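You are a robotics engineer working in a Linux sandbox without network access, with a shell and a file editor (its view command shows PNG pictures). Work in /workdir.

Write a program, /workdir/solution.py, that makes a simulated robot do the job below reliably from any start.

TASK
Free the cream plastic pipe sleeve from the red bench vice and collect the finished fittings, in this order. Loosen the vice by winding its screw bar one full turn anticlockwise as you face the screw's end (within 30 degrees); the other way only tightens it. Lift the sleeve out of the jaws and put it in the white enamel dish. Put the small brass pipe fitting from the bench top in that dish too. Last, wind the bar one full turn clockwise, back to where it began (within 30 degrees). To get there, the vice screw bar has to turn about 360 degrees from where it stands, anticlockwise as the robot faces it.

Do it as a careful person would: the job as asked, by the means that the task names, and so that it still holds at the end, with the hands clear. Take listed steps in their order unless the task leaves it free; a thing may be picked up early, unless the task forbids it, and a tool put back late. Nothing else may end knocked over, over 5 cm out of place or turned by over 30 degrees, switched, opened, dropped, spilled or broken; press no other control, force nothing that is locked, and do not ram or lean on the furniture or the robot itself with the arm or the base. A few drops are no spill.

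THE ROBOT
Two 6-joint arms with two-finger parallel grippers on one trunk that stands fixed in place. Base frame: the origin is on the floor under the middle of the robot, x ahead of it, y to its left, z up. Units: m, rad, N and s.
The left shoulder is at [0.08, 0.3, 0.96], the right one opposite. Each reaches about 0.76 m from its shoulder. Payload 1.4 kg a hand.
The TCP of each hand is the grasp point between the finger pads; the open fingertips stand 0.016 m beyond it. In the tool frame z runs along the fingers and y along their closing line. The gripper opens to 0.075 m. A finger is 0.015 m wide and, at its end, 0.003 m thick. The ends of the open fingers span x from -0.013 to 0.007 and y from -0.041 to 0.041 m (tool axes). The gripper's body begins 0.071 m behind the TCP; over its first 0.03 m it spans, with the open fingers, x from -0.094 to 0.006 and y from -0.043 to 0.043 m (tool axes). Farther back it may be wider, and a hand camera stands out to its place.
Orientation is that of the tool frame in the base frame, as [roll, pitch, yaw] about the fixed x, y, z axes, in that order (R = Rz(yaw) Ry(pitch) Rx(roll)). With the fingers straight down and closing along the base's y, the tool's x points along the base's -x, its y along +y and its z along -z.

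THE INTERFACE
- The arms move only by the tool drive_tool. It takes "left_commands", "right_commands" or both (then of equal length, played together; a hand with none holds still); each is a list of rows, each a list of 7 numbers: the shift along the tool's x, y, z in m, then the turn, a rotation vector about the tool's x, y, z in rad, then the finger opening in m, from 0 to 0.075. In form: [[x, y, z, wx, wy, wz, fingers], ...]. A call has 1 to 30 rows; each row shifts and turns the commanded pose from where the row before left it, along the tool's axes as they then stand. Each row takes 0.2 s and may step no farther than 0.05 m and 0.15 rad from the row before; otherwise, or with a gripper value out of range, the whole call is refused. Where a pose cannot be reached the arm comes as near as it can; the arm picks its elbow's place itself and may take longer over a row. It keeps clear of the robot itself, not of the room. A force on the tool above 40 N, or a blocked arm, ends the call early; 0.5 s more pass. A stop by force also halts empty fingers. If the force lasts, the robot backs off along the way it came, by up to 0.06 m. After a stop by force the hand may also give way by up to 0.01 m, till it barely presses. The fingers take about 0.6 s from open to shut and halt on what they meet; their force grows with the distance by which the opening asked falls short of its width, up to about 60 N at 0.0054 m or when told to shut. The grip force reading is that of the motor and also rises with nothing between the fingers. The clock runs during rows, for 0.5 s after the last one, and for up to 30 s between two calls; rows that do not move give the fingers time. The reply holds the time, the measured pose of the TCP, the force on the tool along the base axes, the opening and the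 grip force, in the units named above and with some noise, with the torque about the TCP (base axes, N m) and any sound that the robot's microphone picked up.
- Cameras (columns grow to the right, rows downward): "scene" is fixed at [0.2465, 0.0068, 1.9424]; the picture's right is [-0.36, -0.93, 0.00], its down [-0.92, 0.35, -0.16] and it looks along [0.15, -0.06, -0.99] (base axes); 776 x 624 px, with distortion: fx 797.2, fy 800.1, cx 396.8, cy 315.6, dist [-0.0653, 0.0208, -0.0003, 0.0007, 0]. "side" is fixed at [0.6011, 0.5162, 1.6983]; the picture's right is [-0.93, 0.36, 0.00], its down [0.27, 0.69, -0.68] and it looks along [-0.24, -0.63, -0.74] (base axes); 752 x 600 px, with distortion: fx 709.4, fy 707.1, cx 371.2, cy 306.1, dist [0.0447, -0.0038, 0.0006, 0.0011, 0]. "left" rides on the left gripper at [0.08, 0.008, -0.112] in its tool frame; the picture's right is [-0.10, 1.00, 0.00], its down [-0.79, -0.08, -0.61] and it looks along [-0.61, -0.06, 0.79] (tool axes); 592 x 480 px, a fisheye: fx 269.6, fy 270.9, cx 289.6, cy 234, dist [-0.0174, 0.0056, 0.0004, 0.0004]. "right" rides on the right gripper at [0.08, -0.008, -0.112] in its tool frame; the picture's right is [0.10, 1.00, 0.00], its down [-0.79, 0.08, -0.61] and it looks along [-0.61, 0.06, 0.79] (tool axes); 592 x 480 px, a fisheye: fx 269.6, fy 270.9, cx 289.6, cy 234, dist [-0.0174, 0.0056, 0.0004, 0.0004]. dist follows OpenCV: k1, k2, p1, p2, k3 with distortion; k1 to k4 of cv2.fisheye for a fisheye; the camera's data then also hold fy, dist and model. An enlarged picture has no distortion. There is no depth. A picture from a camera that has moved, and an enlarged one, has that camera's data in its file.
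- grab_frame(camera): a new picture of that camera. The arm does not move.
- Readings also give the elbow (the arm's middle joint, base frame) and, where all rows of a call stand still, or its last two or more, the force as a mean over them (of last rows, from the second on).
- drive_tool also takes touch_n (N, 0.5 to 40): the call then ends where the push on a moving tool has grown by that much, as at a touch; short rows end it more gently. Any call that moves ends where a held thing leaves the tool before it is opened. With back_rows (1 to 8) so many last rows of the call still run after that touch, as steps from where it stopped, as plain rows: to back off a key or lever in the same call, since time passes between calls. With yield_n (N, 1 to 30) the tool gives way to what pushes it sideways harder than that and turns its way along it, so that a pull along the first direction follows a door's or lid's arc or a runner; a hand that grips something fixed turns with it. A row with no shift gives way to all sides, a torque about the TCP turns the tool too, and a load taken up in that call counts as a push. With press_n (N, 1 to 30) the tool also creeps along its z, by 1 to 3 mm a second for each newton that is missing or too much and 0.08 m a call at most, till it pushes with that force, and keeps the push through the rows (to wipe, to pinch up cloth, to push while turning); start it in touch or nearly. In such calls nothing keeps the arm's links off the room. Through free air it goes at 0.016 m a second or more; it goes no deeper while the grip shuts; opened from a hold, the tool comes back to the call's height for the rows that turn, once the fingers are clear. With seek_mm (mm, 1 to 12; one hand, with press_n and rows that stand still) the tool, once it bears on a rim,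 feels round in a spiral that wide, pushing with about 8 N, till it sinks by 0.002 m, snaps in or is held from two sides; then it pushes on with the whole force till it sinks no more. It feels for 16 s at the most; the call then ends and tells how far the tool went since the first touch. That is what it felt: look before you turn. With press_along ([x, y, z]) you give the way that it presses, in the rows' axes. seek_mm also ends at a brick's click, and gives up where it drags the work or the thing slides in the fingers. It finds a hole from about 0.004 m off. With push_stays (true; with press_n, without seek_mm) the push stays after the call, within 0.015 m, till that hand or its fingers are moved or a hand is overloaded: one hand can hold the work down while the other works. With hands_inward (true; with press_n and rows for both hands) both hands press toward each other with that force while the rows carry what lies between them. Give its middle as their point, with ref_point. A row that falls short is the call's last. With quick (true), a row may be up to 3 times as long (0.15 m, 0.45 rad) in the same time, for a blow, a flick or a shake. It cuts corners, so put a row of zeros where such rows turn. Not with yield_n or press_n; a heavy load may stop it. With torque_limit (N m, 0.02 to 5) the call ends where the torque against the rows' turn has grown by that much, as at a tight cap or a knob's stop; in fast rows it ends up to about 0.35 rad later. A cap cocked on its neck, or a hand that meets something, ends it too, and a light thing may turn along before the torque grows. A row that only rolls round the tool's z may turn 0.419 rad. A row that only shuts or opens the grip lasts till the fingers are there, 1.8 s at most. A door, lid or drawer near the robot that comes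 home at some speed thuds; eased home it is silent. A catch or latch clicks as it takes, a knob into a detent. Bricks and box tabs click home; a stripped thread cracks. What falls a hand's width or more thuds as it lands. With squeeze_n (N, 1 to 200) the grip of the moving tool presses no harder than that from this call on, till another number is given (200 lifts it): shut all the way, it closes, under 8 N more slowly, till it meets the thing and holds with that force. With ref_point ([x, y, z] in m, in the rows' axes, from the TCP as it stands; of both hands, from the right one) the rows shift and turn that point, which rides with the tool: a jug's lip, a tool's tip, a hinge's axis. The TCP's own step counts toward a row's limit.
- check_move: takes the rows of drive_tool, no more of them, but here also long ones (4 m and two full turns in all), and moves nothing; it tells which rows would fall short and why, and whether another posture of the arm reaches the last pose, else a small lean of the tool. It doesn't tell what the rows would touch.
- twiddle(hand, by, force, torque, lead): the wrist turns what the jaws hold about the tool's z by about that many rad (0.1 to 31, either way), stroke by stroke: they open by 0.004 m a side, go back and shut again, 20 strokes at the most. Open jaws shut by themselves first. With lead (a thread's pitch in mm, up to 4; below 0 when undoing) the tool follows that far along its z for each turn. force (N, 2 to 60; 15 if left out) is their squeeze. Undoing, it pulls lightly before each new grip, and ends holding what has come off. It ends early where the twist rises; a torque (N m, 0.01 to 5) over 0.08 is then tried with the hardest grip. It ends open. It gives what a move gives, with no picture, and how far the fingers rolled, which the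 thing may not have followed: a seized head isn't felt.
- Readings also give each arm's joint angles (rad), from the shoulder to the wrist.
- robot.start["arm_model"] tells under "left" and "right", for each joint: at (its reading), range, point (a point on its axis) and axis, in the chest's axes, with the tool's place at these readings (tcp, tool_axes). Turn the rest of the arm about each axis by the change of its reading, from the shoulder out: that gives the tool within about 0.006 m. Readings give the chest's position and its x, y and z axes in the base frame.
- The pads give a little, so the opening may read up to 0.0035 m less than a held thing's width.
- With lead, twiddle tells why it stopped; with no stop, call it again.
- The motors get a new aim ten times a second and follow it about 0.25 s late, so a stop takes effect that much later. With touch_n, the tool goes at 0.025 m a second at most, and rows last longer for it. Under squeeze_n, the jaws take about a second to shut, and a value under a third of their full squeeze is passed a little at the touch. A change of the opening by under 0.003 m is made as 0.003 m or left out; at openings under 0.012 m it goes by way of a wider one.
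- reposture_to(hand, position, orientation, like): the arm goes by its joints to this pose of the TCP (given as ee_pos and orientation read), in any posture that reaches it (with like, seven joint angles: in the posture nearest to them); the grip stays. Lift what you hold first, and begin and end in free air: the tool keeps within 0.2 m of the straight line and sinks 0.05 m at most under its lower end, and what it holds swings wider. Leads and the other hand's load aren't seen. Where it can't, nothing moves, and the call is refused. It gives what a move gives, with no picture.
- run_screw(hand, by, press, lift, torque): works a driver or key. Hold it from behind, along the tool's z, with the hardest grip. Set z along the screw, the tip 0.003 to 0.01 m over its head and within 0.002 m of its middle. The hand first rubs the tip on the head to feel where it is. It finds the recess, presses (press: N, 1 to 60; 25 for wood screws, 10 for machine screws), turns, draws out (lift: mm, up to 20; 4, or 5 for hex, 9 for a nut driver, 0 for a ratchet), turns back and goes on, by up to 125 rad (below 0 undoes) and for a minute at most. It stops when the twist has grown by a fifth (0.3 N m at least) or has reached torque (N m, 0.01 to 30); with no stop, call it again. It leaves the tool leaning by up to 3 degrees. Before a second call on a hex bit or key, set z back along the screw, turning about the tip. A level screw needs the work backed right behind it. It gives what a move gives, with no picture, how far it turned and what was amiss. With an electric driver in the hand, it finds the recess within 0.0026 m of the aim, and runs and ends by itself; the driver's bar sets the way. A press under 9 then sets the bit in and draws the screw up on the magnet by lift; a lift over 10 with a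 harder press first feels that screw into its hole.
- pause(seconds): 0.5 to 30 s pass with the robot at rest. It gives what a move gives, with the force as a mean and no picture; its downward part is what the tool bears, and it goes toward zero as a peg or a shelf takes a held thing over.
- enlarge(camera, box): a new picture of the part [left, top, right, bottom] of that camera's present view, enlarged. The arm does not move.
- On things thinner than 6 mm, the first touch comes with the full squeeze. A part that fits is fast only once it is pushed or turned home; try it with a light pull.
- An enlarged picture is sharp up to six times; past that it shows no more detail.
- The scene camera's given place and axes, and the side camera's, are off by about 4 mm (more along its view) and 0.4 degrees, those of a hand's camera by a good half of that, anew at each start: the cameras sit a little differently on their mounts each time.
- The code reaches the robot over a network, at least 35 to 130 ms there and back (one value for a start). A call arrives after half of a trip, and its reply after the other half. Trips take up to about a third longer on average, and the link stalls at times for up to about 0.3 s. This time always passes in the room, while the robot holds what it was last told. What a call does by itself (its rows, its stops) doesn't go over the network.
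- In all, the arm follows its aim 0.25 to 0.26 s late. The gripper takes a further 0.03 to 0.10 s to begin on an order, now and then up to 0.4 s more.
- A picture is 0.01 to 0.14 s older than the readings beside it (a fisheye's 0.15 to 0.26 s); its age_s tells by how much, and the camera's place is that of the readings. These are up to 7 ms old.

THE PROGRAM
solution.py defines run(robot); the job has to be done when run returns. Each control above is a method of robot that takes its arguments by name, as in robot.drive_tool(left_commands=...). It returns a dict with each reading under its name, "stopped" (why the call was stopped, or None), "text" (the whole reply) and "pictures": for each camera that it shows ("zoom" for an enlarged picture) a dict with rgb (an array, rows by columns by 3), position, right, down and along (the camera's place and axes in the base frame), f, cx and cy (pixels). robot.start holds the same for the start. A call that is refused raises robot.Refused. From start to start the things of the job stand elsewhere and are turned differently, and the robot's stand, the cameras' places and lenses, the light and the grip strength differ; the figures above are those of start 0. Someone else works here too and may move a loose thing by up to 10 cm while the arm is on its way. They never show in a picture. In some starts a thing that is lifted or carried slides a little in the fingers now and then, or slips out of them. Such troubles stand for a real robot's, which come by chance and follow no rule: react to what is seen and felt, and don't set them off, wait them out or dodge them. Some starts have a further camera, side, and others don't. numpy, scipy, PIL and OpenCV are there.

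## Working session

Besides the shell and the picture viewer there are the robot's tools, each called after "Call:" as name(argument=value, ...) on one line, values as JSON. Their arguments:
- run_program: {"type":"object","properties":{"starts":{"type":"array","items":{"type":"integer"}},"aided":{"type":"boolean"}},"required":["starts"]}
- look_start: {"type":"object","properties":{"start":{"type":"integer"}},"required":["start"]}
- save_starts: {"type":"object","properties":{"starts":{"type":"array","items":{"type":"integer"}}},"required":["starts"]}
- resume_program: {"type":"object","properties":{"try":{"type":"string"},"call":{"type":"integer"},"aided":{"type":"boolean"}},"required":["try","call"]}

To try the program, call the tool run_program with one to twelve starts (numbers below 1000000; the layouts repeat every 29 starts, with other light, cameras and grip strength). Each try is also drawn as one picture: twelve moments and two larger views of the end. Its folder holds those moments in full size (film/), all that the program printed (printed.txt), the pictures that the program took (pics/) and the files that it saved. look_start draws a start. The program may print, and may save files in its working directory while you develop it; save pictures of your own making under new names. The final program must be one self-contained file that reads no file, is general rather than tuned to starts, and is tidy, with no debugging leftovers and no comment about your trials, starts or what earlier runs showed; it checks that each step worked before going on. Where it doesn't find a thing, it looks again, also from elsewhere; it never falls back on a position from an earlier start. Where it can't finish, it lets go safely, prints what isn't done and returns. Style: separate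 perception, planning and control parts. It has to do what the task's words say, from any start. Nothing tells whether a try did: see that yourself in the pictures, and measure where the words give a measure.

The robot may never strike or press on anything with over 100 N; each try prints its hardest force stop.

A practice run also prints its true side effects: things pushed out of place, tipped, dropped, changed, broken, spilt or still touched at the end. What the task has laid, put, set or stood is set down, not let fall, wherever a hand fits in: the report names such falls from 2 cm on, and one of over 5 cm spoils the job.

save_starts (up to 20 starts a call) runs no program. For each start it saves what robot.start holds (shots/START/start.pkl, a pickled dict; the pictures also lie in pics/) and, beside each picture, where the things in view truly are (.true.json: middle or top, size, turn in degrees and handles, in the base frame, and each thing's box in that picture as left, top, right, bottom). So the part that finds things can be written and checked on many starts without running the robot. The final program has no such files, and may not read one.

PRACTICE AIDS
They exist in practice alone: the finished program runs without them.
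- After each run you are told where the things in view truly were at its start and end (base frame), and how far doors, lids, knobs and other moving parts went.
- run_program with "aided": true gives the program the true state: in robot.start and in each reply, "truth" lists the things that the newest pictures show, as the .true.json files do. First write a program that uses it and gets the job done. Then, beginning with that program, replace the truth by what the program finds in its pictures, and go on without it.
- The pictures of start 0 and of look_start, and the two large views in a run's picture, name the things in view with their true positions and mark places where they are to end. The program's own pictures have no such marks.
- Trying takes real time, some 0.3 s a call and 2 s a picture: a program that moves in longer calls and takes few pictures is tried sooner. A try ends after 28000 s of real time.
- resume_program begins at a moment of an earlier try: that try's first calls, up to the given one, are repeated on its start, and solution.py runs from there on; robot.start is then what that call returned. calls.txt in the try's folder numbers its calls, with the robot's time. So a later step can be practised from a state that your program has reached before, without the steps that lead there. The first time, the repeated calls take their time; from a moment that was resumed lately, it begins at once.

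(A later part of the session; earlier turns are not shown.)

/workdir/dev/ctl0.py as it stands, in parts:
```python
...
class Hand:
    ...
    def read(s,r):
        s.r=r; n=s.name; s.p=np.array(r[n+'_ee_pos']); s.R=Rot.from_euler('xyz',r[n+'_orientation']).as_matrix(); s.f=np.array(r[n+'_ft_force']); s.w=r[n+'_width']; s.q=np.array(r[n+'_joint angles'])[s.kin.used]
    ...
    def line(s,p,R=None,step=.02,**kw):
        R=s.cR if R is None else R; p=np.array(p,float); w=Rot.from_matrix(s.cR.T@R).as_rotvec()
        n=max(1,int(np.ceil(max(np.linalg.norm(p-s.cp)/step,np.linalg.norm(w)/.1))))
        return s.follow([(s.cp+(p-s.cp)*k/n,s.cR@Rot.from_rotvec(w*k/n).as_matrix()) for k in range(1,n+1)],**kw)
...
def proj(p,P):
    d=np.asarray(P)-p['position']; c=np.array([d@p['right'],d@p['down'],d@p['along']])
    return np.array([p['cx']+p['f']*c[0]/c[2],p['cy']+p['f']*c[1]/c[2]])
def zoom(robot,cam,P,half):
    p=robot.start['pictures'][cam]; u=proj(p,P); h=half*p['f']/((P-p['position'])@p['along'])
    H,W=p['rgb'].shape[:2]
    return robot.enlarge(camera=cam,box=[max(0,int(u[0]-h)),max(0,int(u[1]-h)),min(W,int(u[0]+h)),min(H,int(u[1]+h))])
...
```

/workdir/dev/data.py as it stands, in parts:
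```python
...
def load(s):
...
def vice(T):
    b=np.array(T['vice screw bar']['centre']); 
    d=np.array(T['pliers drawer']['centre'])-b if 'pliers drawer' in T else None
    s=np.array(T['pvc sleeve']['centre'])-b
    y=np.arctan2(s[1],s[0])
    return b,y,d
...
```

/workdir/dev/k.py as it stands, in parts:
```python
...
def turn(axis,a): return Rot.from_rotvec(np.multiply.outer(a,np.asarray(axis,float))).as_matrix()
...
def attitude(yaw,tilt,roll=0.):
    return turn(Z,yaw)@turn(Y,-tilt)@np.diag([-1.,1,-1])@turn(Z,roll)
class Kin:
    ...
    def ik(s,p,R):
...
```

View /workdir/v/a.jpg

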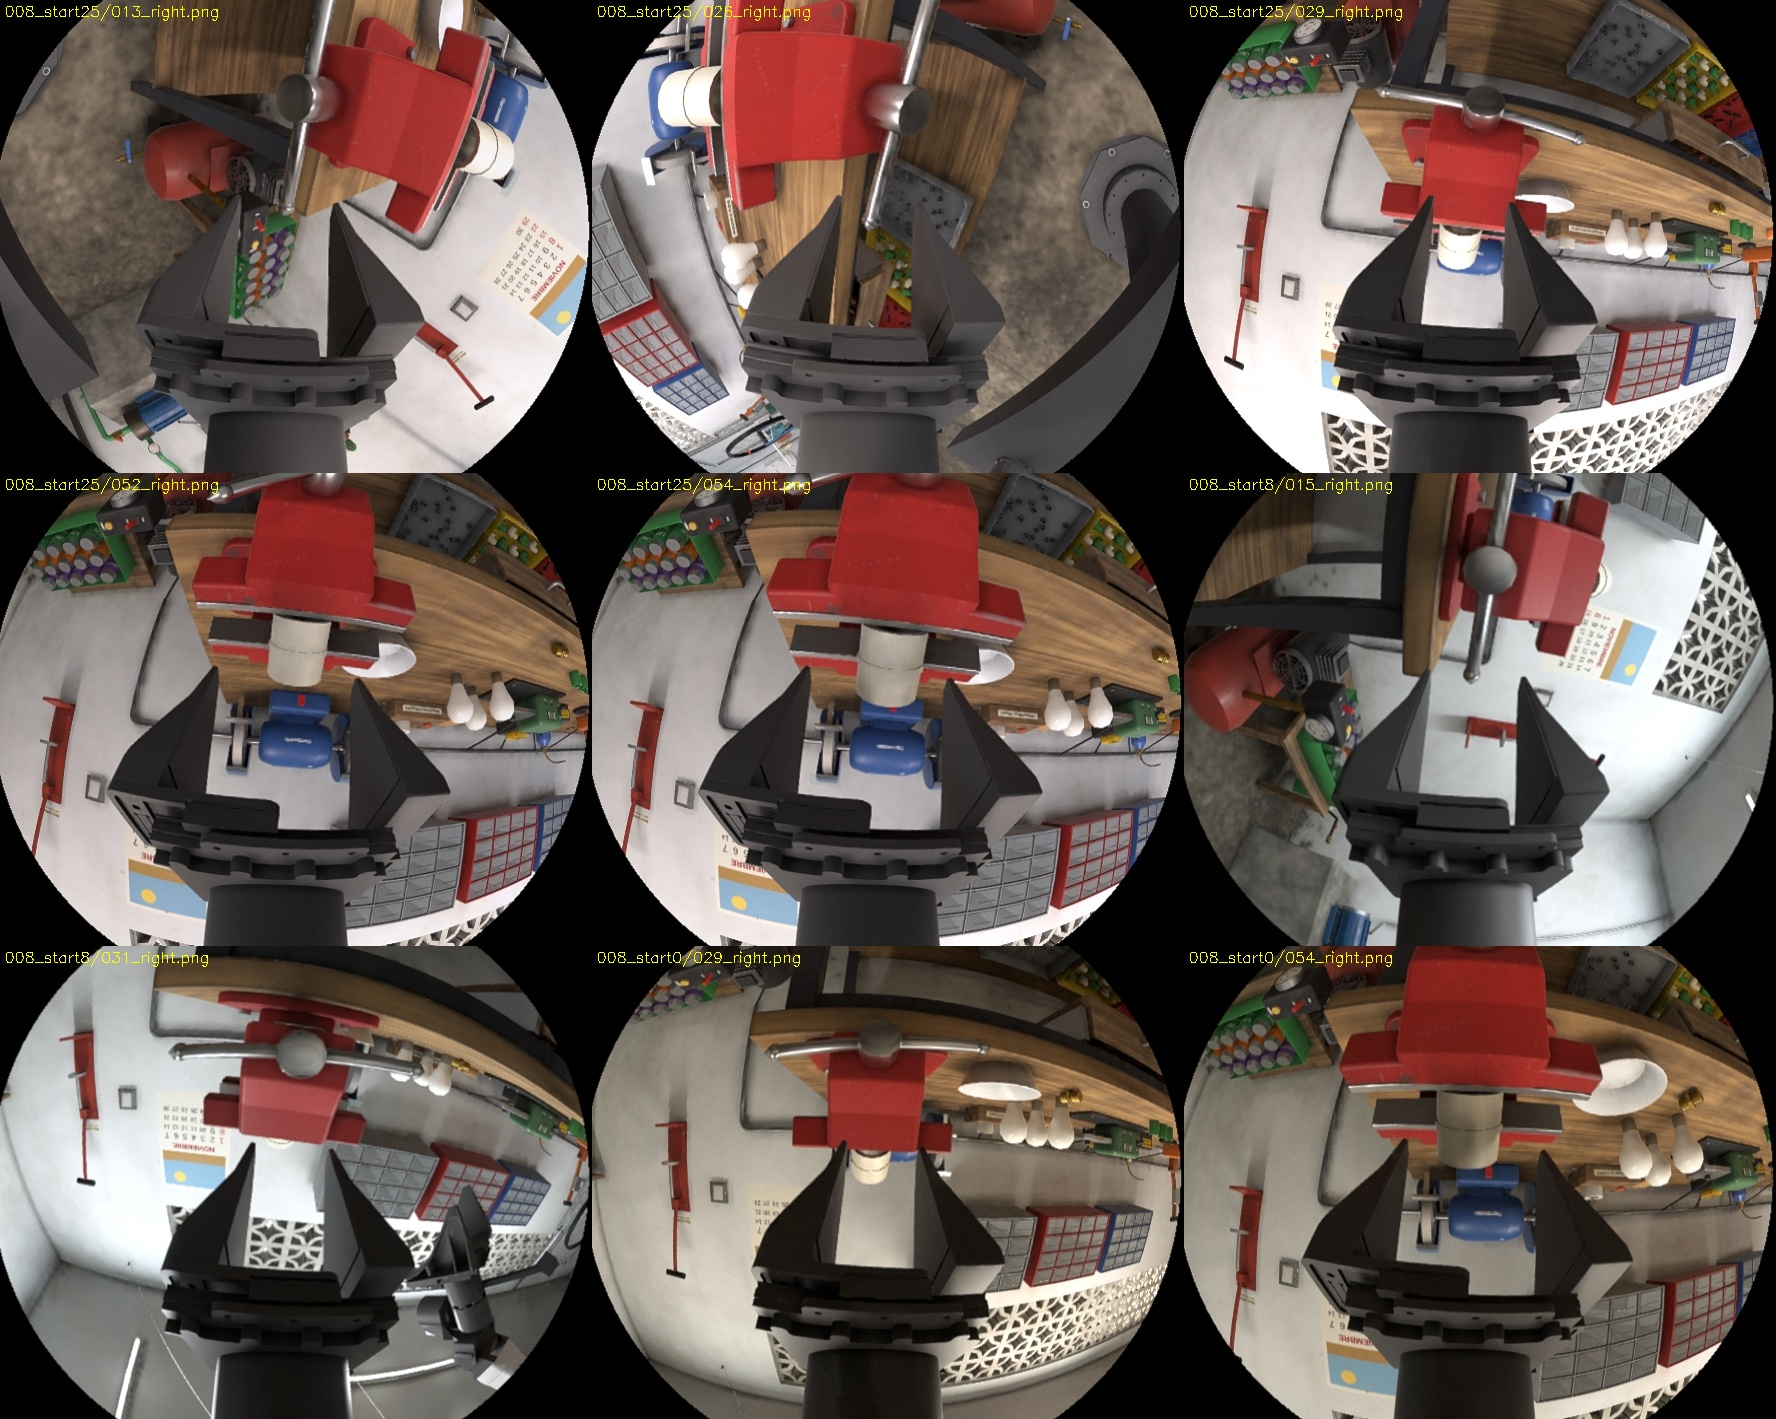

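```bash
cd /workdir/dev; cat > cam0.py <<'E'
import numpy as np, cv2, json
from scipy.spatial.transform import Rotation as Rot
class View:
    def __init__(s,p):
        s.rgb=np.asarray(p['rgb']); s.pos=np.array(p['position'],float); s.R=Rot.from_matrix(np.array([p['right'],p['down'],p['along']]).T).as_matrix()
        s.f=np.array([p['f'],p.get('fy',p['f'])]); s.c=np.array([p['cx'],p['cy']]); s.k=np.array(p.get('dist',[0]*5),float); s.fish=p.get('model')=='fisheye'
    def project(s,P):
        c=(np.asarray(P)-s.pos)@s.R; k=s.k
        if s.fish:
            r=np.hypot(c[...,0],c[...,1])+1e-12; t=np.arctan2(r,c[...,2]); xy=c[...,:2]*(t*np.polyval([*k[::-1],1],t*t)/r)[...,None]
        else:
            x,y=c[...,0]/c[...,2],c[...,1]/c[...,2]; r=x*x+y*y; g=1+r*(k[0]+r*(k[1]+r*k[4]))
            xy=np.stack([x*g+2*k[2]*x*y+k[3]*(r+2*x*x),y*g+k[2]*(r+2*y*y)+2*k[3]*x*y],-1)
        return xy*s.f+s.c
def loadpic(f):
    p=json.load(open(f.replace('.png','.json'))); p['rgb']=cv2.imread(f)[:,:,::-1].copy(); return p
E
cat > vm.py <<'E'
from cam0 import *; from data import *; from k import turn,X,Y,Z
import glob,pickle
from scipy.optimize import least_squares
from scipy.ndimage import map_coordinates
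D=dict(mx0=.016,mx1=.066,mz0=-.022,mzk=.02,mxk2=.03,mzk2=.05,mxt=.048,zt=.075,mw=.034,
 jx0=.056,jx1=.071,jz0=.05,jw=.068,pl=.004, fx0=.115,fx1=.13,fxt=.14,fxk=.16,fzk=.035,fw=.04,
 rx1=.205,rz=.025,rw=.04,bx0=.09,bx1=.21,bw=.082,bz=-.034,br=.018,hx=-.012,hr=.012,sw=.018,sz0=-.016,sz1=.018)
def prism(xz,w): return np.array([[x,y,z] for x,z in xz for y in (-w,w)])
def box(x0,x1,z0,z1,w): return prism([(x0,z0),(x0,z1),(x1,z0),(x1,z1)],w)
def rod(a,b,r,n=16):
    a,b=np.array(a,float),np.array(b,float); d=(b-a)/np.linalg.norm(b-a); u=np.cross(d,[.3,.5,.81]);u/=np.linalg.norm(u); t=np.arange(n)*2*np.pi/n
    c=r*(np.outer(np.cos(t),u)+np.outer(np.sin(t),np.cross(d,u))); return np.vstack([a+c,b+c])
def model(d,ang,tilt):
    g=type('o',(),d); o=np.array([-.006*ang/360,0,0]); t=np.linspace(0,2*np.pi,16,endpoint=False)
    base=np.array([[ (g.bx1-g.br if np.cos(a+.01)>0 else g.bx0+g.br)+g.br*np.cos(a+e),np.sign(np.sin(a+.01))*(g.bw-g.br)+g.br*np.sin(a+e),z] for a in np.arange(4)*np.pi/2 for e in np.linspace(0,np.pi/2,4) for z in (-.046,g.bz)])
    red=[prism([(g.mx0,g.mz0),(g.mx0,g.mzk),(g.mxk2,g.mzk2),(g.mxt,g.zt),(g.mx1,g.zt),(g.mx1,g.mz0)],g.mw)+o,box(g.jx0,g.jx1,g.jz0,g.zt,g.jw)+o,box(g.fx0,g.fx1,g.jz0,g.zt,g.jw),
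     prism([(g.fx0+.001,g.bz),(g.fx0+.001,g.zt),(g.fxt,g.zt),(g.fxk,g.fzk),(g.fxk,g.bz)],g.fw),box(g.fx0+.001,g.rx1,g.bz,g.rz,g.rw),base]
    a=np.radians(ang);u=np.array([0,-np.cos(a),np.sin(a)]); t=np.radians(tilt); ax=np.array([np.sin(t),0,np.cos(t)])*.0225; c=np.array([.092,0,.09])+o*.5+o[::-1]*.5
    oth=[box(g.jx1,g.jx1+g.pl,g.jz0,g.zt,g.jw)+o,box(g.fx0-g.pl,g.fx0,g.jz0,g.zt,g.jw),rod([g.hx,0,0],[g.mx0,0,0],g.hr)+o,rod(-.078*u,.078*u,.005)+o,box(g.mx1+o[0],g.fx0,g.sz0,g.sz1,g.sw),rod(c-ax,c+ax,.0175)]
    return red,oth
def outline(proj,parts,others,step=5):
    H=[];
    for P in parts+others:
        u=proj(P); i=cv2.convexHull(u.astype(np.float32),returnPoints=False)[:,0]; H.append((i,u[i]))
    out=[]
    for k,(i,u) in enumerate(H[:len(parts)]):
        for a in range(len(i)):
            b=(a+1)%len(i); L=np.linalg.norm(u[b]-u[a]); n=int(L/step)
            for t in (np.arange(n)+.5)/max(n,1):
                q=u[a]+t*(u[b]-u[a])
                if all(cv2.pointPolygonTest(h.astype(np.float32),tuple(map(float,q)),True)<-2 for j,(_,h) in enumerate(H) if j!=k): out.append((k,i[a],i[b],t))
    return out
def redness(rgb):
    c=rgb.astype(np.float32); r,g,b=c[...,0],c[...,1],c[...,2]
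    return np.clip((r-g-1.5*np.abs(g-b))/(r+15)/.4,0,1)
if __name__=='__main__':
  obs=[]
  for s,angs in ((0,[0,185,185,185,364,364,364,364]),(8,[0,185,185,185,365,365,365,365]),(25,[0,174,174,174,225,225,225,225])):
    st,T=load(s); b,y,_=vice(T); V=turn(Z,y)
    z=sorted(glob.glob(f'../runs/008_start{s}/pics/*zoom.png'))[2:4]; r=sorted(glob.glob(f'../runs/008_start{s}/pics/*right.png'))[1:]
    for f,a in zip(z+r,[0,0]+angs):
        v=View(loadpic(f)); obs.append(dict(v=v,b=b,V=V,a=a,x=np.zeros(6),m=cv2.GaussianBlur(redness(v.rgb),(0,0),.8),f=f,tilt=53 if a==0 else 47))
  def world(o,x,P):
    W=P@o['V'].T+o['b']; return (W-o['v'].pos)@Rot.from_rotvec(x[3:]).as_matrix().T+o['v'].pos+x[:3]
  def pin(o): 
    def f(P): c=(world(o,o['x'],P)-o['v'].pos)@o['v'].R; return c[:,:2]/np.maximum(c[:,2:],.01)*o['v'].f[0]
    return f
  def pts(parts,ol,e=0):
    off=np.cumsum([0]+[len(p) for p in parts]); A=np.vstack(parts); k=ol[:,0].astype(int); a=A[off[k]+ol[:,1].astype(int)]; b=A[off[k]+ol[:,2].astype(int)]; return a+(ol[:,3:]+e)*(b-a)
  def match(o,reach):
    red,oth=model(D,o['a'],o['tilt']); ol=np.array(outline(pin(o),red,oth)); u=o['v'].project(world(o,o['x'],pts(red,ol))); t=o['v'].project(world(o,o['x'],pts(red,ol,.01)))-u
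    n=np.c_[t[:,1],-t[:,0]]; n/=np.linalg.norm(n,axis=1)[:,None]; s=np.arange(-reach-2,reach+2.1,.25); q=u[:,None]+s[:,None]*n[:,None]
    pr=map_coordinates(o['m'],[q[...,1],q[...,0]],order=1,cval=np.nan); g=pr[:,:-8]-pr[:,8:]; ok=~np.isnan(g).any(1); g=np.nan_to_num(g); j=g.argmax(1); ok&=g.max(1)>.3
    o['ol']=ol[ok];o['n']=n[ok];o['t']=(u+n*s[j+4][:,None])[ok]
  def res(o,x,d): return ((o['v'].project(world(o,x,pts(model(d,o['a'],o['tilt'])[0],o['ol'])))-o['t'])*o['n']).sum(1)
  def prior(o,x): return x/([.002]*3+[.004]*3 if not o['v'].fish else [.01]*3+[.1]*3)
  def fitpose(o,reach):
    match(o,reach); o['x']=least_squares(lambda x:np.r_[res(o,x,D),prior(o,x)],o['x'],loss='soft_l1',f_scale=reach/6,x_scale=.01).x
  for o in obs:
    for r in (30,25,20,15): fitpose(o,r)
  keys=[k for k in D if k not in('hx','hr','sw','sz0','sz1','pl','mx0')]; d0=np.array([D[k] for k in keys])
  for reach in (18,15,12,10,8,6,6,4,4,3,3,3):
    for o in obs: match(o,reach)
    for it in range(3):
      N=len(keys)+6*len(obs); Hs=np.zeros((N,N)); gs=np.zeros(N); al=[]
      for i,o in enumerate(obs):
        r=res(o,o['x'],D); J=np.zeros((len(r),N)); al+=list(r)
        for j,k in enumerate(keys): J[:,j]=(res(o,o['x'],{**D,k:D[k]+1e-5})-r)/1e-5
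        for j in range(6): J[:,len(keys)+6*i+j]=(res(o,o['x']+np.eye(6)[j]*1e-5,D)-r)/1e-5
        w=1/(1+(r/(reach/4))**2); Hs+=J.T@(J*w[:,None]); gs+=J.T@(r*w); sl=slice(len(keys)+6*i,len(keys)+6*i+6); p=prior(o,np.ones(6))**2; Hs[sl,sl]+=np.diag(p); gs[sl]+=p*o['x']
      n=len(keys); Hs[:n,:n]+=np.eye(n)/.003**2; gs[:n]+=(np.array([D[k] for k in keys])-d0)/.003**2
      dx=-np.linalg.solve(Hs,gs)
      for j,k in enumerate(keys): D[k]+=dx[j]
      for i,o in enumerate(obs): o['x']=o['x']+dx[n+6*i:n+6*i+6]
  print(np.median(np.abs(al)),{k:round(float(v),4) for k,v in D.items()})
  ims=[]
  for i in (0,1,10,11,21,2,12,14,29):
    o=obs[i]; im=o['v'].rgb[:,:,::-1].copy(); red,oth=model(D,o['a'],o['tilt'])
    for k,P in enumerate(red+oth):
        h=P[cv2.convexHull(pin(o)(P).astype(np.float32),returnPoints=False)[:,0]]; h=np.vstack([np.linspace(a,b,8) for a,b in zip(h,np.roll(h,-1,0))])
        cv2.polylines(im,[(o['v'].project(world(o,o['x'],h))*16).astype(np.int32)],True,(0,255,0) if k<len(red) else (255,255,0),1,cv2.LINE_AA,4)
    if o['v'].fish: im=im[:300,110:485]
    ims.append(cv2.resize(im,(600,480)))
  cv2.imwrite('../v/a.jpg',np.vstack([np.hstack(ims[i:i+3]) for i in (0,3,6)]))
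E
time python3 vm.py
```

```text
0.2759730087303063 {'mx0': 0.016, 'mx1': 0.0634, 'mz0': -0.0158, 'mzk': 0.0221, 'mxk2': 0.03, 'mzk2': 0.05, 'mxt': 0.0397, 'zt': 0.0775, 'mw': 0.0367, 'jx0': 0.0464, 'jx1': 0.071, 'jz0': 0.0512, 'jw': 0.0702, 'pl': 0.004, 'fx0': 0.1193, 'fx1': 0.1342, 'fxt': 0.1454, 'fxk': 0.1542, 'fzk': 0.0338, 'fw': 0.0381, 'rx1': 0.2221, 'rz': 0.0209, 'rw': 0.0398, 'bx0': 0.1, 'bx1': 0.2293, 'bw': 0.0846, 'bz': -0.035, 'br': 0.019, 'hx': -0.012, 'hr': 0.012, 'sw': 0.018, 'sz0': -0.016, 'sz1': 0.018}
real	0m22.321s
user	0m37.794s
sys	0m0.172s
```

View /workdir/v/a.jpg

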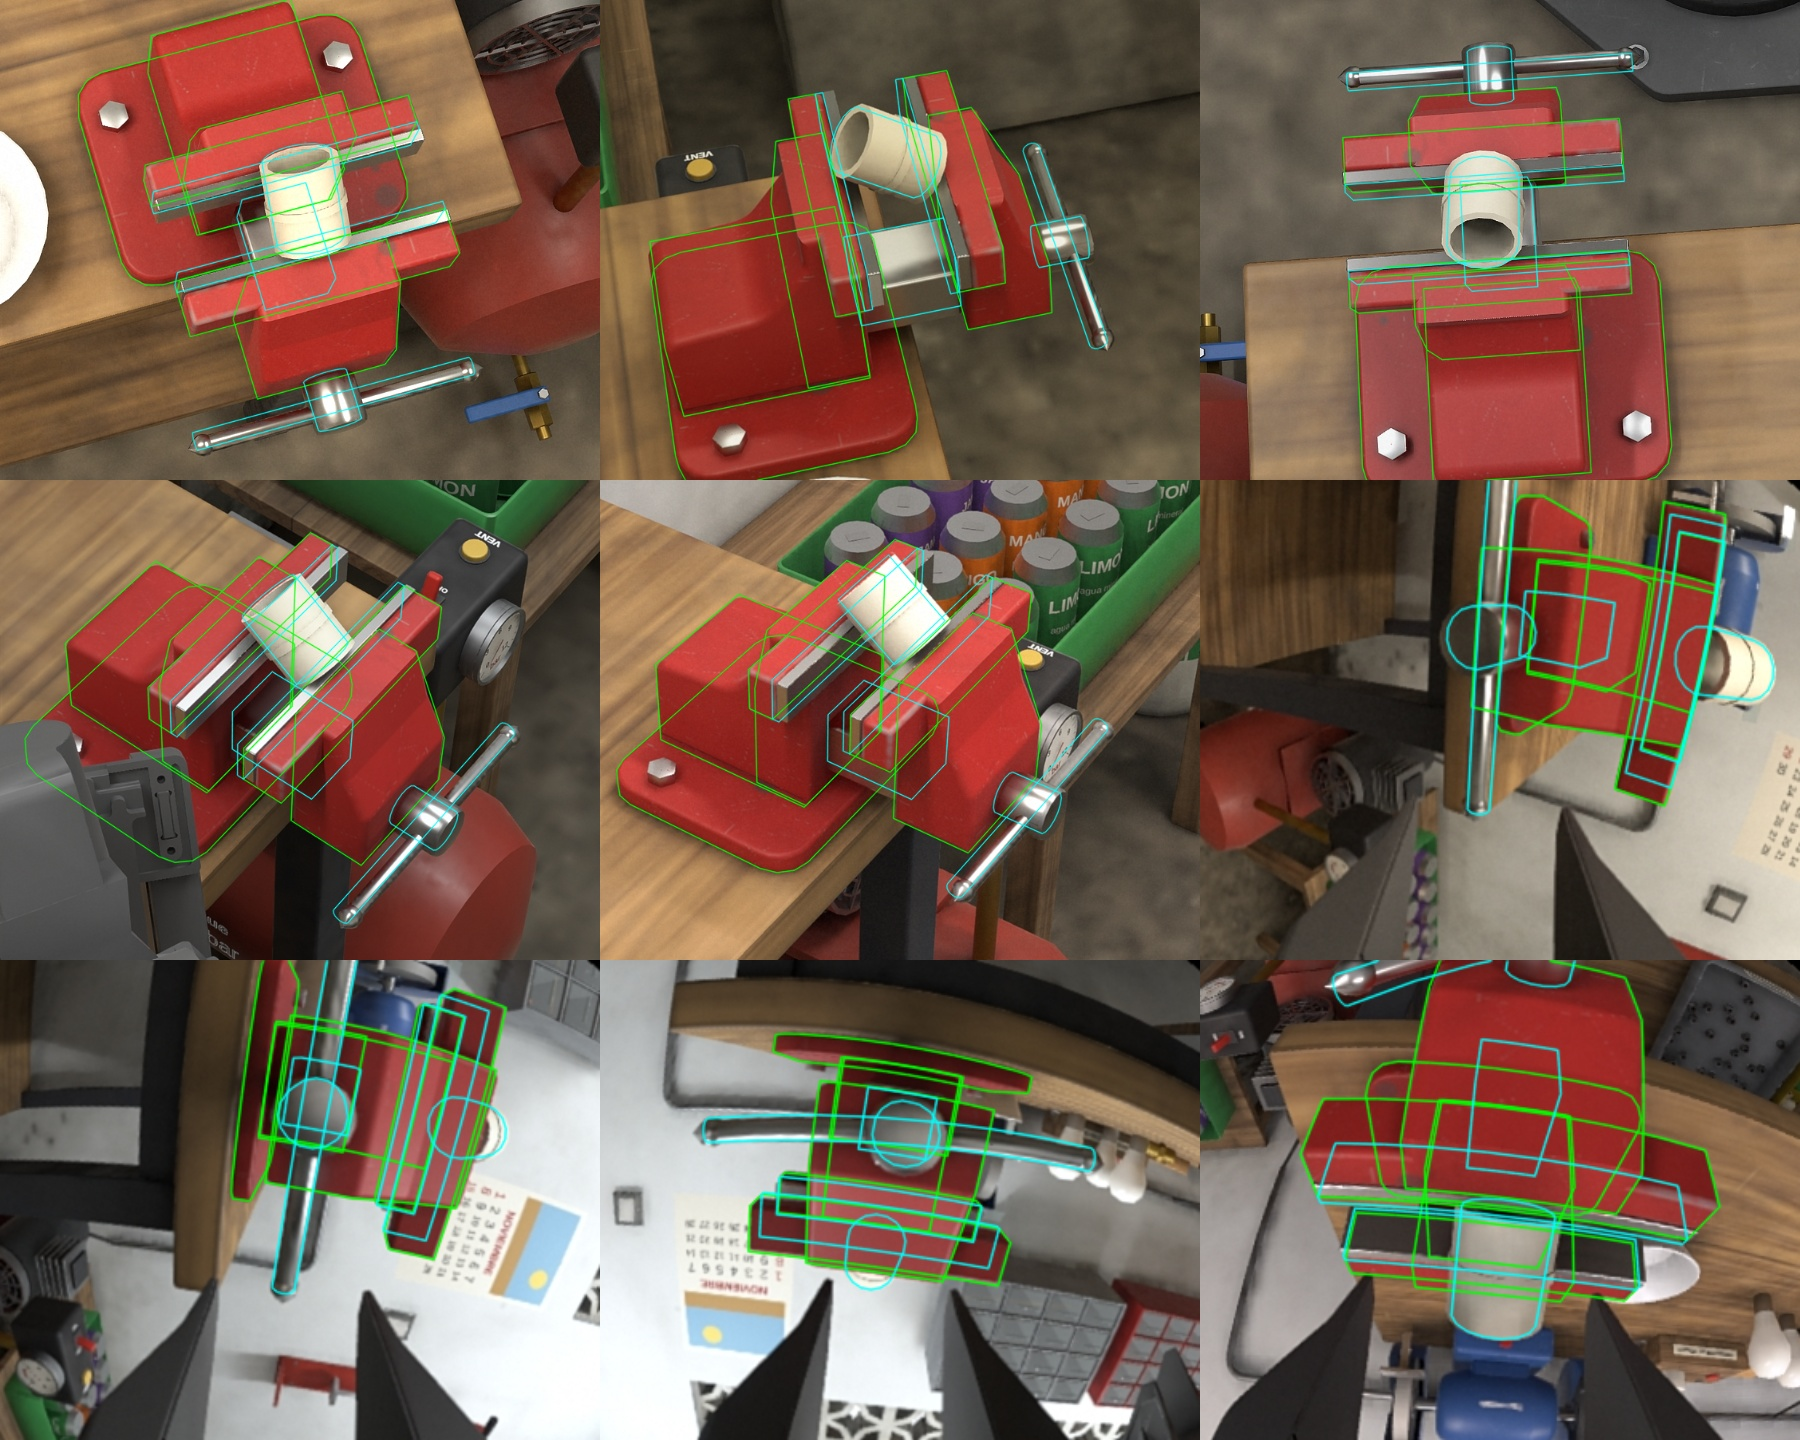

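```bash
cd /workdir/dev; python3 - <<'E'
import re
s=open('vm.py').read()
s=s.replace("def prism","D.update({'mx1': 0.0634, 'mz0': -0.0158, 'mzk': 0.0221, 'mxt': 0.0397, 'zt': 0.0775, 'mw': 0.0367, 'jx0': 0.0464, 'jx1': 0.065, 'jz0': 0.0512, 'jw': 0.0702, 'pl': 0.005, 'fx0': 0.117, 'fx1': 0.1342, 'fxt': 0.1454, 'fxk': 0.16, 'fzk': 0.0338, 'fw': 0.039, 'rx1': 0.2221, 'rz': 0.0209, 'rw': 0.0398, 'bx0': 0.1, 'bx1': 0.2293, 'bw': 0.0846, 'bz': -0.035, 'br': 0.019,'hr':.0135,'sw':.022,'sz0':-.012,'sz1':.02,'mxk2':.026})\ndef prism",1)
s+='''
  np.set_printoptions(precision=1,suppress=True)
  st,_=load(0); v=View(st['pictures']['right']); Rt=Rot.from_euler('xyz',st['right_orientation']).as_matrix(); tc=(np.array(st['right_ee_pos'])-v.pos)@v.R; Rc=v.R.T@Rt
  for o in obs:
    if o['v'].fish:
      v=o['v']; tcp=v.pos+v.R@tc; Q=Rot.from_rotvec(o['x'][3:]).as_matrix(); true=(tcp-v.pos-o['x'][:3])@Q+v.pos
      print(o['f'][-26:],(true-tcp)*1000,'cam',-o['x'][:3]*1000,'rot',-np.degrees(o['x'][3:]),'tool',-np.degrees(o['x'][3:])@v.R@Rc)
'''
open('vm.py','w').write(s)
E
python3 vm.py; python3 - <<'E'
import cv2
im=cv2.imread('/workdir/v/a.jpg'); cv2.imwrite('/workdir/v/a.jpg',im[:480])
E
```

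```text
0.30571646591737606 {'mx0': 0.016, 'mx1': 0.0636, 'mz0': -0.0159, 'mzk': 0.0224, 'mxk2': 0.026, 'mzk2': 0.05, 'mxt': 0.0385, 'zt': 0.0775, 'mw': 0.0367, 'jx0': 0.0464, 'jx1': 0.065, 'jz0': 0.0512, 'jw': 0.0702, 'pl': 0.005, 'fx0': 0.1193, 'fx1': 0.1343, 'fxt': 0.1455, 'fxk': 0.1489, 'fzk': 0.0329, 'fw': 0.038, 'rx1': 0.2223, 'rz': 0.0209, 'rw': 0.0398, 'bx0': 0.1001, 'bx1': 0.2296, 'bw': 0.0847, 'bz': -0.035, 'br': 0.019, 'hx': -0.012, 'hr': 0.0135, 'sw': 0.022, 'sz0': -0.012, 'sz1': 0.02}
_start0/pics/013_right.png [-4.8  1.8  3.5] cam [-5.9 -0.4  5.6] rot [ 2.3 -0.9  0.3] tool [-0.7  1.4  1.9]
_start0/pics/026_right.png [-4.3 -1.3 -2. ] cam [-4.7 -3.  -4.3] rot [ 2.4  0.3 -0.7] tool [-0.5 -0.6  2.4]
_start0/pics/029_right.png [-5.2  3.1 -1.1] cam [-5.1  3.  -2.1] rot [ 2.2 -0.5  0.2] tool [-1.3 -0.3  1.8]
_start0/pics/032_right.png [-5.2  2.9  4.4] cam [-6.5  0.3  6.9] rot [ 2.4 -0.8  0.5] tool [-0.5  1.6  1.9]
_start0/pics/045_right.png [-4.1 -1.7 -2. ] cam [-4.5 -3.3 -4.1] rot [ 2.4  0.4 -0.7] tool [-0.6 -0.6  2.4]
_start0/pics/047_right.png [-5.7  2.3 -0.2] cam [-5.7  1.3 -0.8] rot [ 1.8 -0.3  0.6] tool [-1.5 -0.2  1.3]
_start0/pics/052_right.png [-6.7  2.9 -0.1] cam [-7.6  2.8 -2.6] rot [ 2.4 -1.2 -0.9] tool [-1.6 -0.9  2.2]
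_start0/pics/054_right.png [-7.3  1.6  0.1] cam [-8.   1.8 -1.8] rot [ 2.4 -1.  -1. ] tool [-1.5 -0.8  2.3]
_start8/pics/015_right.png [-2.7 -0.  -4.2] cam [-2.7 -1.4 -6.3] rot [-2.6 -1.1  0.7] tool [ 0.8  0.5 -2.8]
_start8/pics/028_right.png [ 2.1  0.3 -2.1] cam [2.5 1.  3.7] rot [-2.9 -1.5  0.4] tool [-0.8 -0.1 -3.2]
_start8/pics/031_right.png [-0.7 -0.2 -5. ] cam [ 1.4 -4.2 -2.7] rot [-3.  -1.3  0.4] tool [-0.2  1.  -3.1]
_start8/pics/034_right.png [-4.7  1.9 -3.7] cam [-4.6  0.1 -5.8] rot [-2.5 -1.2  0.9] tool [ 0.7  0.7 -2.8]
_start8/pics/047_right.png [ 2.5  1.2 -2.1] cam [3.  1.9 4.3] rot [-3.2 -1.6  0.4] tool [-0.8 -0.1 -3.5]
_start8/pics/050_right.png [-0.7 -0.5 -5.6] cam [ 1.5 -4.7 -3.1] rot [-3.1 -1.3  0.5] tool [-0.2  1.1 -3.2]
_start8/pics/054_right.png [-3.   0.7 -9.5] cam [-0.9 -1.2 -8.4] rot [-1.5 -0.9  1.5] tool [ 0.   0.4 -2.3]
_start8/pics/056_right.png [-3.   0.4 -7.6] cam [-0.9 -1.5 -6.3] rot [-1.6 -0.8  1.5] tool [ 0.   0.4 -2.3]
start25/pics/013_right.png [ 0.5 -0.7 -6.6] cam [-2.4 -1.6 -8.6] rot [-2.6  1.1  3.2] tool [ 1.1  0.4 -4.1]
start25/pics/026_right.png [ 4.3 -2.1 -7.6] cam [ 8.7  1.4 -0.3] rot [-4.2  1.2  1.9] tool [-1.1  1.6 -4.4]
start25/pics/029_right.png [ 1.4 -0.8 -7.6] cam [ 2.  -6.4 -4.6] rot [-3.4  1.3  3. ] tool [ 0.2  1.2 -4.5]
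start25/pics/032_right.png [ 1.   0.8 -8. ] cam [ -2.3  -0.2 -10.4] rot [-2.8  1.1  3.5] tool [ 1.   0.5 -4.4]
start25/pics/045_right.png [ 5.8 -1.3 -7.5] cam [ 9.7  2.3 -0.5] rot [-4.   1.1  1.7] tool [-0.9  1.7 -4.1]
start25/pics/047_right.png [ 1.2 -0.8 -7.5] cam [ 1.8 -6.5 -4.2] rot [-3.3  1.4  3.1] tool [ 0.2  1.4 -4.5]
start25/pics/052_right.png [-2.2  0.7 -8. ] cam [-1.2 -3.8 -5.5] rot [-2.3  1.1  2.9] tool [ 0.2  1.1 -3.7]
start25/pics/054_right.png [-2.   0.9 -7.1] cam [-1.2 -3.  -5.2] rot [-2.3  0.9  2.6] tool [ 0.3  0.8 -3.5]
```

View /workdir/v/a.jpg

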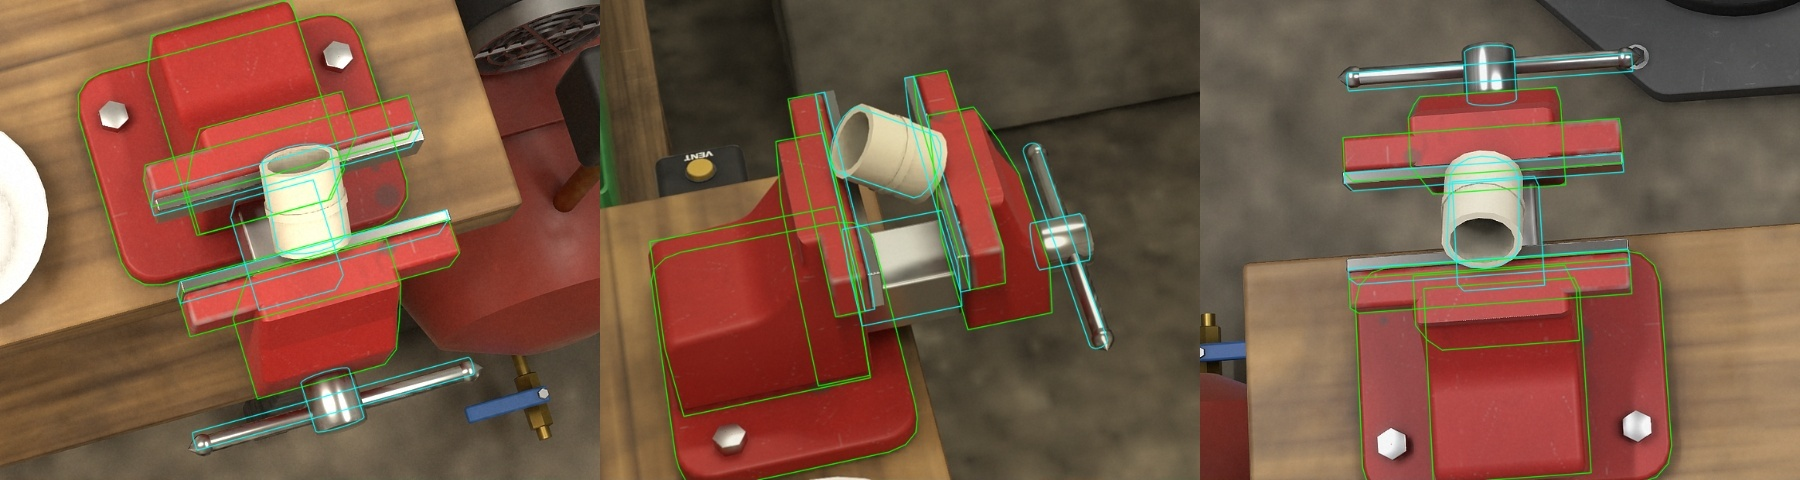

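```bash
cd /workdir/dev; grep -n -B1 -A3 -E "tilt|^(19|2[0-9])\." ../runs/008_start25/printed.txt | cut -c1-150 | sed -n 2,16p; cat > cr.py <<'E'
from k import *; from data import *
np.set_printoptions(precision=2,suppress=True,linewidth=170)
st,T=load(0); K={h:Kin(st,h) for h in ('left','right')}
seen=set()
for s in ALL:
    st,T=load(s); b,y,d=vice(T); V=turn(Z,y); a=np.radians(np.arange(-8,189,14)); key=tuple((b[:2]*25).round())
    if key in seen: continue
    seen.add(key)
    u=np.c_[a*0,-np.cos(a),np.sin(a)]@V.T; o=[]
    for h in K:
        best=None
        for dv,dy in sorted([(dv,dy) for dv in range(0,51,3) for dy in range(-30,31,5)],key=lambda x:np.hypot(*x)):
            z=attitude(y+np.radians(dy),np.radians(90-dv))[:,2]; x=-(u-np.outer(u@z,z)); x/=np.linalg.norm(x,axis=1)[:,None]; R=np.stack([x,np.cross(z,x),x*0+z],-1)
            q,m=K[h].ik(np.vstack([b+.048*u+.003*z,b+.048*u-.036*z]),np.vstack([R,R]))
            if m.min()>.08: best=(dv,dy,int(m.argmin())%15,q[m.argmin()]);break
        o.append(best)
    print(s,b[:2],round(np.degrees(y)),o[0] and o[0][:2],o[1])
E
python3 cr.py
```

```text
7:tilt 45 0.03701435250532503
8-margin [0.17363065]
9-15.3 right cmd [ 0.3335 -0.1912  0.9774] err mm [-4.2 -7.6 13.5] deg [-5.6 -0.7  6.1] f [ 0.4 -0.6  1.4] 0.0499 None []
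10-16.4 right cmd [ 0.3335 -0.1912  0.9774] err mm [-0.3 -0.3  2.4] deg [ 0.1 -0.3  0.3] f [0.1 0.3 3.5] 0.0499 None []
11-17.7 right cmd [ 0.3688 -0.192   0.942 ] err mm [ 0.6 -0.5  2.9] deg [ 0.1 -0.6 -0.1] f [-1.8  1.7  1.9] 0.0499 None []
12:21.0 right cmd [ 0.3688 -0.192   0.942 ] err mm [2.4 0.1 2.4] deg [ 0.7 -0.7 -0.4] f [-0.8  0.4  0.6] 0.0117 None []
13:24.6 right cmd [ 0.3685 -0.137   0.997 ] err mm [2.6 4.1 1.4] deg [ 2.2 -0.7 -0.5] f [-4.  -4.1 -4. ] 0.0101 None []
14-   hand angle 94.2 r 0.0566 x 0.0010 bar 90.6 50 [ 0.092 -0.     0.089]
15:28.4 right cmd [ 0.3682 -0.0819  0.942 ] err mm [1.9 0.7 6.5] deg [ 1.3 -1.1 -1. ] f [-1.3  1.1  2.6] 0.0143 stopped in row 15 (right hand): the he
16-   hand angle 173.4 r 0.0562 x -0.0011 bar 171.8 48 [ 0.091 -0.     0.089]
17:29.3 right cmd [ 0.3682 -0.0822  0.9363] err mm [ 1.3  2.2 10.2] deg [ 3.4 -1.4 -2.5] f [-0.7  1.   1.8] 0.0143 None []
18-   hand angle 175.5 r 0.0572 x -0.0017 bar 173.8 48 [ 0.091 -0.     0.089]
19-30.3 right cmd [ 0.3682 -0.0822  0.9363] err mm [ 2.6  2.2 11.1] deg [ 2.3 -1.4 -1.6] f [-0.3  0.7  0.2] 0.0403 None []
20-31.5 right cmd [ 0.3358 -0.0812  0.9774] err mm [ 1.7 -1.2  0.6] deg [ 0.7 -0.5 -0.7] f [1.8 4.2 1. ] 0.0403 None []
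0 [ 0.37 -0.19] -6 (0, 0) (24, -5, 0, array([ 0.45, -0.8 ,  2.97, -0.09,  2.14,  1.95]))
1 [ 0.38 -0.16] -5 (0, 0) (27, 0, 0, array([ 0.47, -0.72,  2.93, -0.1 ,  2.06,  1.97]))
2 [ 0.53 -0.19] -5 (0, -15) (6, 0, 0, array([ 0.14,  0.32,  2.73, -1.38,  1.8 ,  1.73]))
3 [ 0.37 -0.24] -1 (0, -15) (24, 5, 0, array([-0.33, -0.79,  2.96, -0.15,  1.21,  1.56]))
5 [0.37 0.19] 41 None (0, 0, 0, array([ 0.91,  0.66,  2.3 , -1.39,  1.76,  1.71]))
7 [ 0.39 -0.13] 2 (0, 0) (24, 0, 0, array([ 0.45, -0.52,  2.95, -0.41,  1.95,  1.88]))
8 [0.41 0.12] 41 None (0, 0, 0, array([ 0.69,  0.63,  2.39, -1.45,  1.54,  1.71]))
9 [ 0.39 -0.15] 3 (0, 0) (21, -10, 0, array([ 0.51, -0.51,  2.96, -0.44,  2.15,  1.89]))
10 [ 0.38 -0.24] -6 (0, -10) (24, -10, 0, array([ 0.21, -0.84,  2.97, -0.09,  2.02,  1.84]))
11 [ 0.37 -0.14] 4 (0, 0) (21, -10, 0, array([ 0.62, -0.6 ,  2.96, -0.31,  2.23,  1.95]))
14 [0.37 0.14] 43 None (3, 0, 0, array([ 0.8 ,  0.56,  2.47, -1.41,  1.62,  1.71]))
15 [0.46 0.09] 46 None (0, 0, 14, array([ 1.01,  0.72,  2.3 , -1.44,  1.78, -1.71]))
18 [ 0.4  -0.28] 2 None (21, 0, 0, array([-0.5 , -0.48,  2.93, -0.46,  1.08,  1.49]))
19 [ 0.43 -0.18] 5 (0, -10) (12, 5, 0, array([-0.02, -0.06,  2.97, -1.13,  1.38,  1.69]))
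22 [ 0.4  -0.32] 5 None (21, -5, 14, array([ 0.45, -0.48,  2.97, -0.52,  1.99, -1.56]))
24 [ 0.45 -0.2 ] -6 (0, -5) (15, 0, 0, array([ 0.17, -0.13,  2.96, -0.98,  1.83,  1.78]))
27 [ 0.4 -0.1] 2 (3, 0) (9, -10, 0, array([ 0.79,  0.09,  2.96, -1.21,  2.48,  1.89]))
28 [ 0.46 -0.28] -4 None (9, 0, 0, array([-0.26,  0.15,  2.95, -1.37,  1.38,  1.68]))
32 [0.36 0.17] 44 None (0, 0, 0, array([ 0.86,  0.63,  2.38, -1.44,  1.66,  1.71]))
35 [ 0.53 -0.24] 4 None (6, 0, 0, array([-0.17,  0.38,  2.65, -1.36,  1.33,  1.68]))
43 [0.44 0.27] 43 None (0, 0, 0, array([ 0.88,  1.03,  1.48, -0.94,  1.71,  1.71]))
46 [ 0.43 -0.27] 3 None (12, 0, 0, array([-0.38, -0.07,  2.97, -1.09,  1.15,  1.61]))
47 [ 0.39 -0.18] 2 (0, 0) (24, -5, 0, array([ 0.24, -0.64,  2.97, -0.32,  1.84,  1.79]))
48 [ 0.49 -0.23] 5 (0, -30) (9, 0, 0, array([-0.14,  0.31,  2.81, -1.39,  1.35,  1.67]))
51 [0.5  0.13] 50 (3, -20) (0, 0, 14, array([ 0.93,  0.77,  2.06, -1.25,  1.63, -1.71]))
65 [ 0.66 -0.09] 47 None (0, 0, 14, array([ 0.3 ,  0.76,  2.04, -1.23,  1.05, -1.71]))
82 [ 0.58 -0.04] 40 (0, -30) (0, 0, 14, array([ 0.57,  0.65,  2.28, -1.36,  1.45, -1.71]))
93 [ 0.57 -0.19] 4 None (3, 0, 0, array([ 0.02,  0.53,  2.48, -1.39,  1.52,  1.71]))
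```

```bash
cd /workdir/dev; cat > col.py <<'E'
from cam0 import *; from data import *; from k import *
np.set_printoptions(precision=2,suppress=True,linewidth=170)
S={k:[] for k in ('wood','nip','dish','sleeve','bulb')}; tiles=[]
for s in ALL:
    st,T=load(s); im=st['pictures']['scene']['rgb']; t={x['name']:x for x in json.load(open(f'../shots/{s}/pics/000_scene.true.json'))['things']}
    v=View(st['pictures']['scene']); b,y,_=vice(T); g=np.array([[x,yy,-.046] for x in np.arange(.12,.45,.01) for yy in np.arange(-.1,.5,.01)])@turn(Z,y).T+b
    u=v.project(g).astype(int); u=u[(u[:,0]>0)&(u[:,0]<776)&(u[:,1]>0)&(u[:,1]<624)]; w=np.median(im[u[:,1],u[:,0]],0); S['wood'].append(w)
    for k,n in (('nip','brass nipple'),('dish','enamel dish'),('sleeve','pvc sleeve'),('bulb','light bulb')):
        if n in t and 'box' in t[n]:
            l,tp,r,bt=t[n]['box']; cx,cy=(l+r)//2,(tp+bt)//2; h=max(2,min(r-l,bt-tp)//4)
            if not(20<cx<756 and 20<cy<604): continue
            c=np.median(im[cy-h:cy+h+1,cx-h:cx+h+1].reshape(-1,3),0); L=np.log((c+5)/(w+5)); S[k].append([*c,L[0]-L[1],L[1]-L[2],L[1]])
            if k=='nip': tiles.append(cv2.resize(im[cy-20:cy+20,cx-20:cx+20,::-1],(90,90),interpolation=cv2.INTER_CUBIC))
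w=np.array(S['wood']); S['wood']=np.c_[w,np.log((w[:,0]+5)/(w[:,1]+5)),np.log((w[:,1]+5)/(w[:,2]+5))]
for k in S: print(k); print(np.percentile(S[k],[0,10,50,90,100],axis=0))
# metric plan views
def ortho(f,c,R,half,n=600):
    v=View(loadpic(f)); a=np.linspace(-half,half,n); P=c+a[None,:,None]*R[0]+a[:,None,None]*R[1]; u=v.project(P).astype(np.float32)
    im=cv2.remap(v.rgb[:,:,::-1],u[...,0],u[...,1],cv2.INTER_LINEAR); o=im.copy()
    for x in np.arange(-half,half+1e-6,.01):
        i=int(round((x+half)/2/half*(n-1))); c=(0,255,0) if abs(round(x*100))%5==0 else (255,120,0); cv2.line(o,(i,0),(i,n),c); cv2.line(o,(0,i),(n,i),c)
    return cv2.addWeighted(im,.65,o,.35,0)
R=attitude(-1.2,np.pi/2,np.pi/2); N=turn(Z,np.radians(-20))
row=np.hstack([ortho('../runs/007_start0/pics/024_zoom.png',np.array([.271,-.0716,1.2])-.1*R[:,2],[R[:,2],R[:,0]],.15),ortho('../runs/003_start0/pics/004_zoom.png',np.array([.58,.129,.914]),N.T,.04),ortho('../runs/003_start0/pics/005_zoom.png',np.array([.555,-.023,.937]),np.eye(3),.08)])
cv2.imwrite('../v/a.jpg',np.vstack([row]+[np.hstack(tiles[i*20:i*20+20]) for i in range(3)]))
E
python3 col.py
```

```text
wood
[[115.    91.    62.     0.17   0.23]
 [139.9  106.    72.     0.21   0.27]
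 [157.   121.    85.5    0.25   0.34]
 [181.1  141.3  100.1    0.3    0.39]
 [208.   156.   109.     0.35   0.44]]
nip
[[ 84.    60.    20.    -0.06   0.26  -0.48]
 [108.    81.9   32.9   -0.03   0.38  -0.35]
 [127.    98.    43.    -0.     0.43  -0.21]
 [153.3  120.1   54.1    0.03   0.49  -0.06]
 [168.   132.    72.     0.05   0.65   0.09]]
dish
[[183.   187.   180.    -0.34  -0.39   0.48]
 [216.9  214.9  203.9   -0.27  -0.35   0.55]
 [241.   239.5  234.5   -0.25  -0.31   0.67]
 [255.   254.1  254.    -0.22  -0.28   0.72]
 [255.   255.   255.    -0.2   -0.26   0.79]]
sleeve
[[178.   177.   160.    -0.34  -0.34   0.42]
 [216.   210.   178.9   -0.25  -0.27   0.53]
 [242.   233.   205.5   -0.22  -0.21   0.64]
 [255.   254.   236.    -0.2   -0.18   0.69]
 [255.   255.   254.    -0.18  -0.17   0.72]]
bulb
[[184.   184.   180.    -0.34  -0.39   0.48]
 [225.   221.   210.    -0.29  -0.35   0.54]
 [249.   247.   238.    -0.24  -0.3    0.68]
 [255.   255.   255.    -0.22  -0.25   0.76]
 [255.   255.   255.    -0.2   -0.24   0.8 ]]
```

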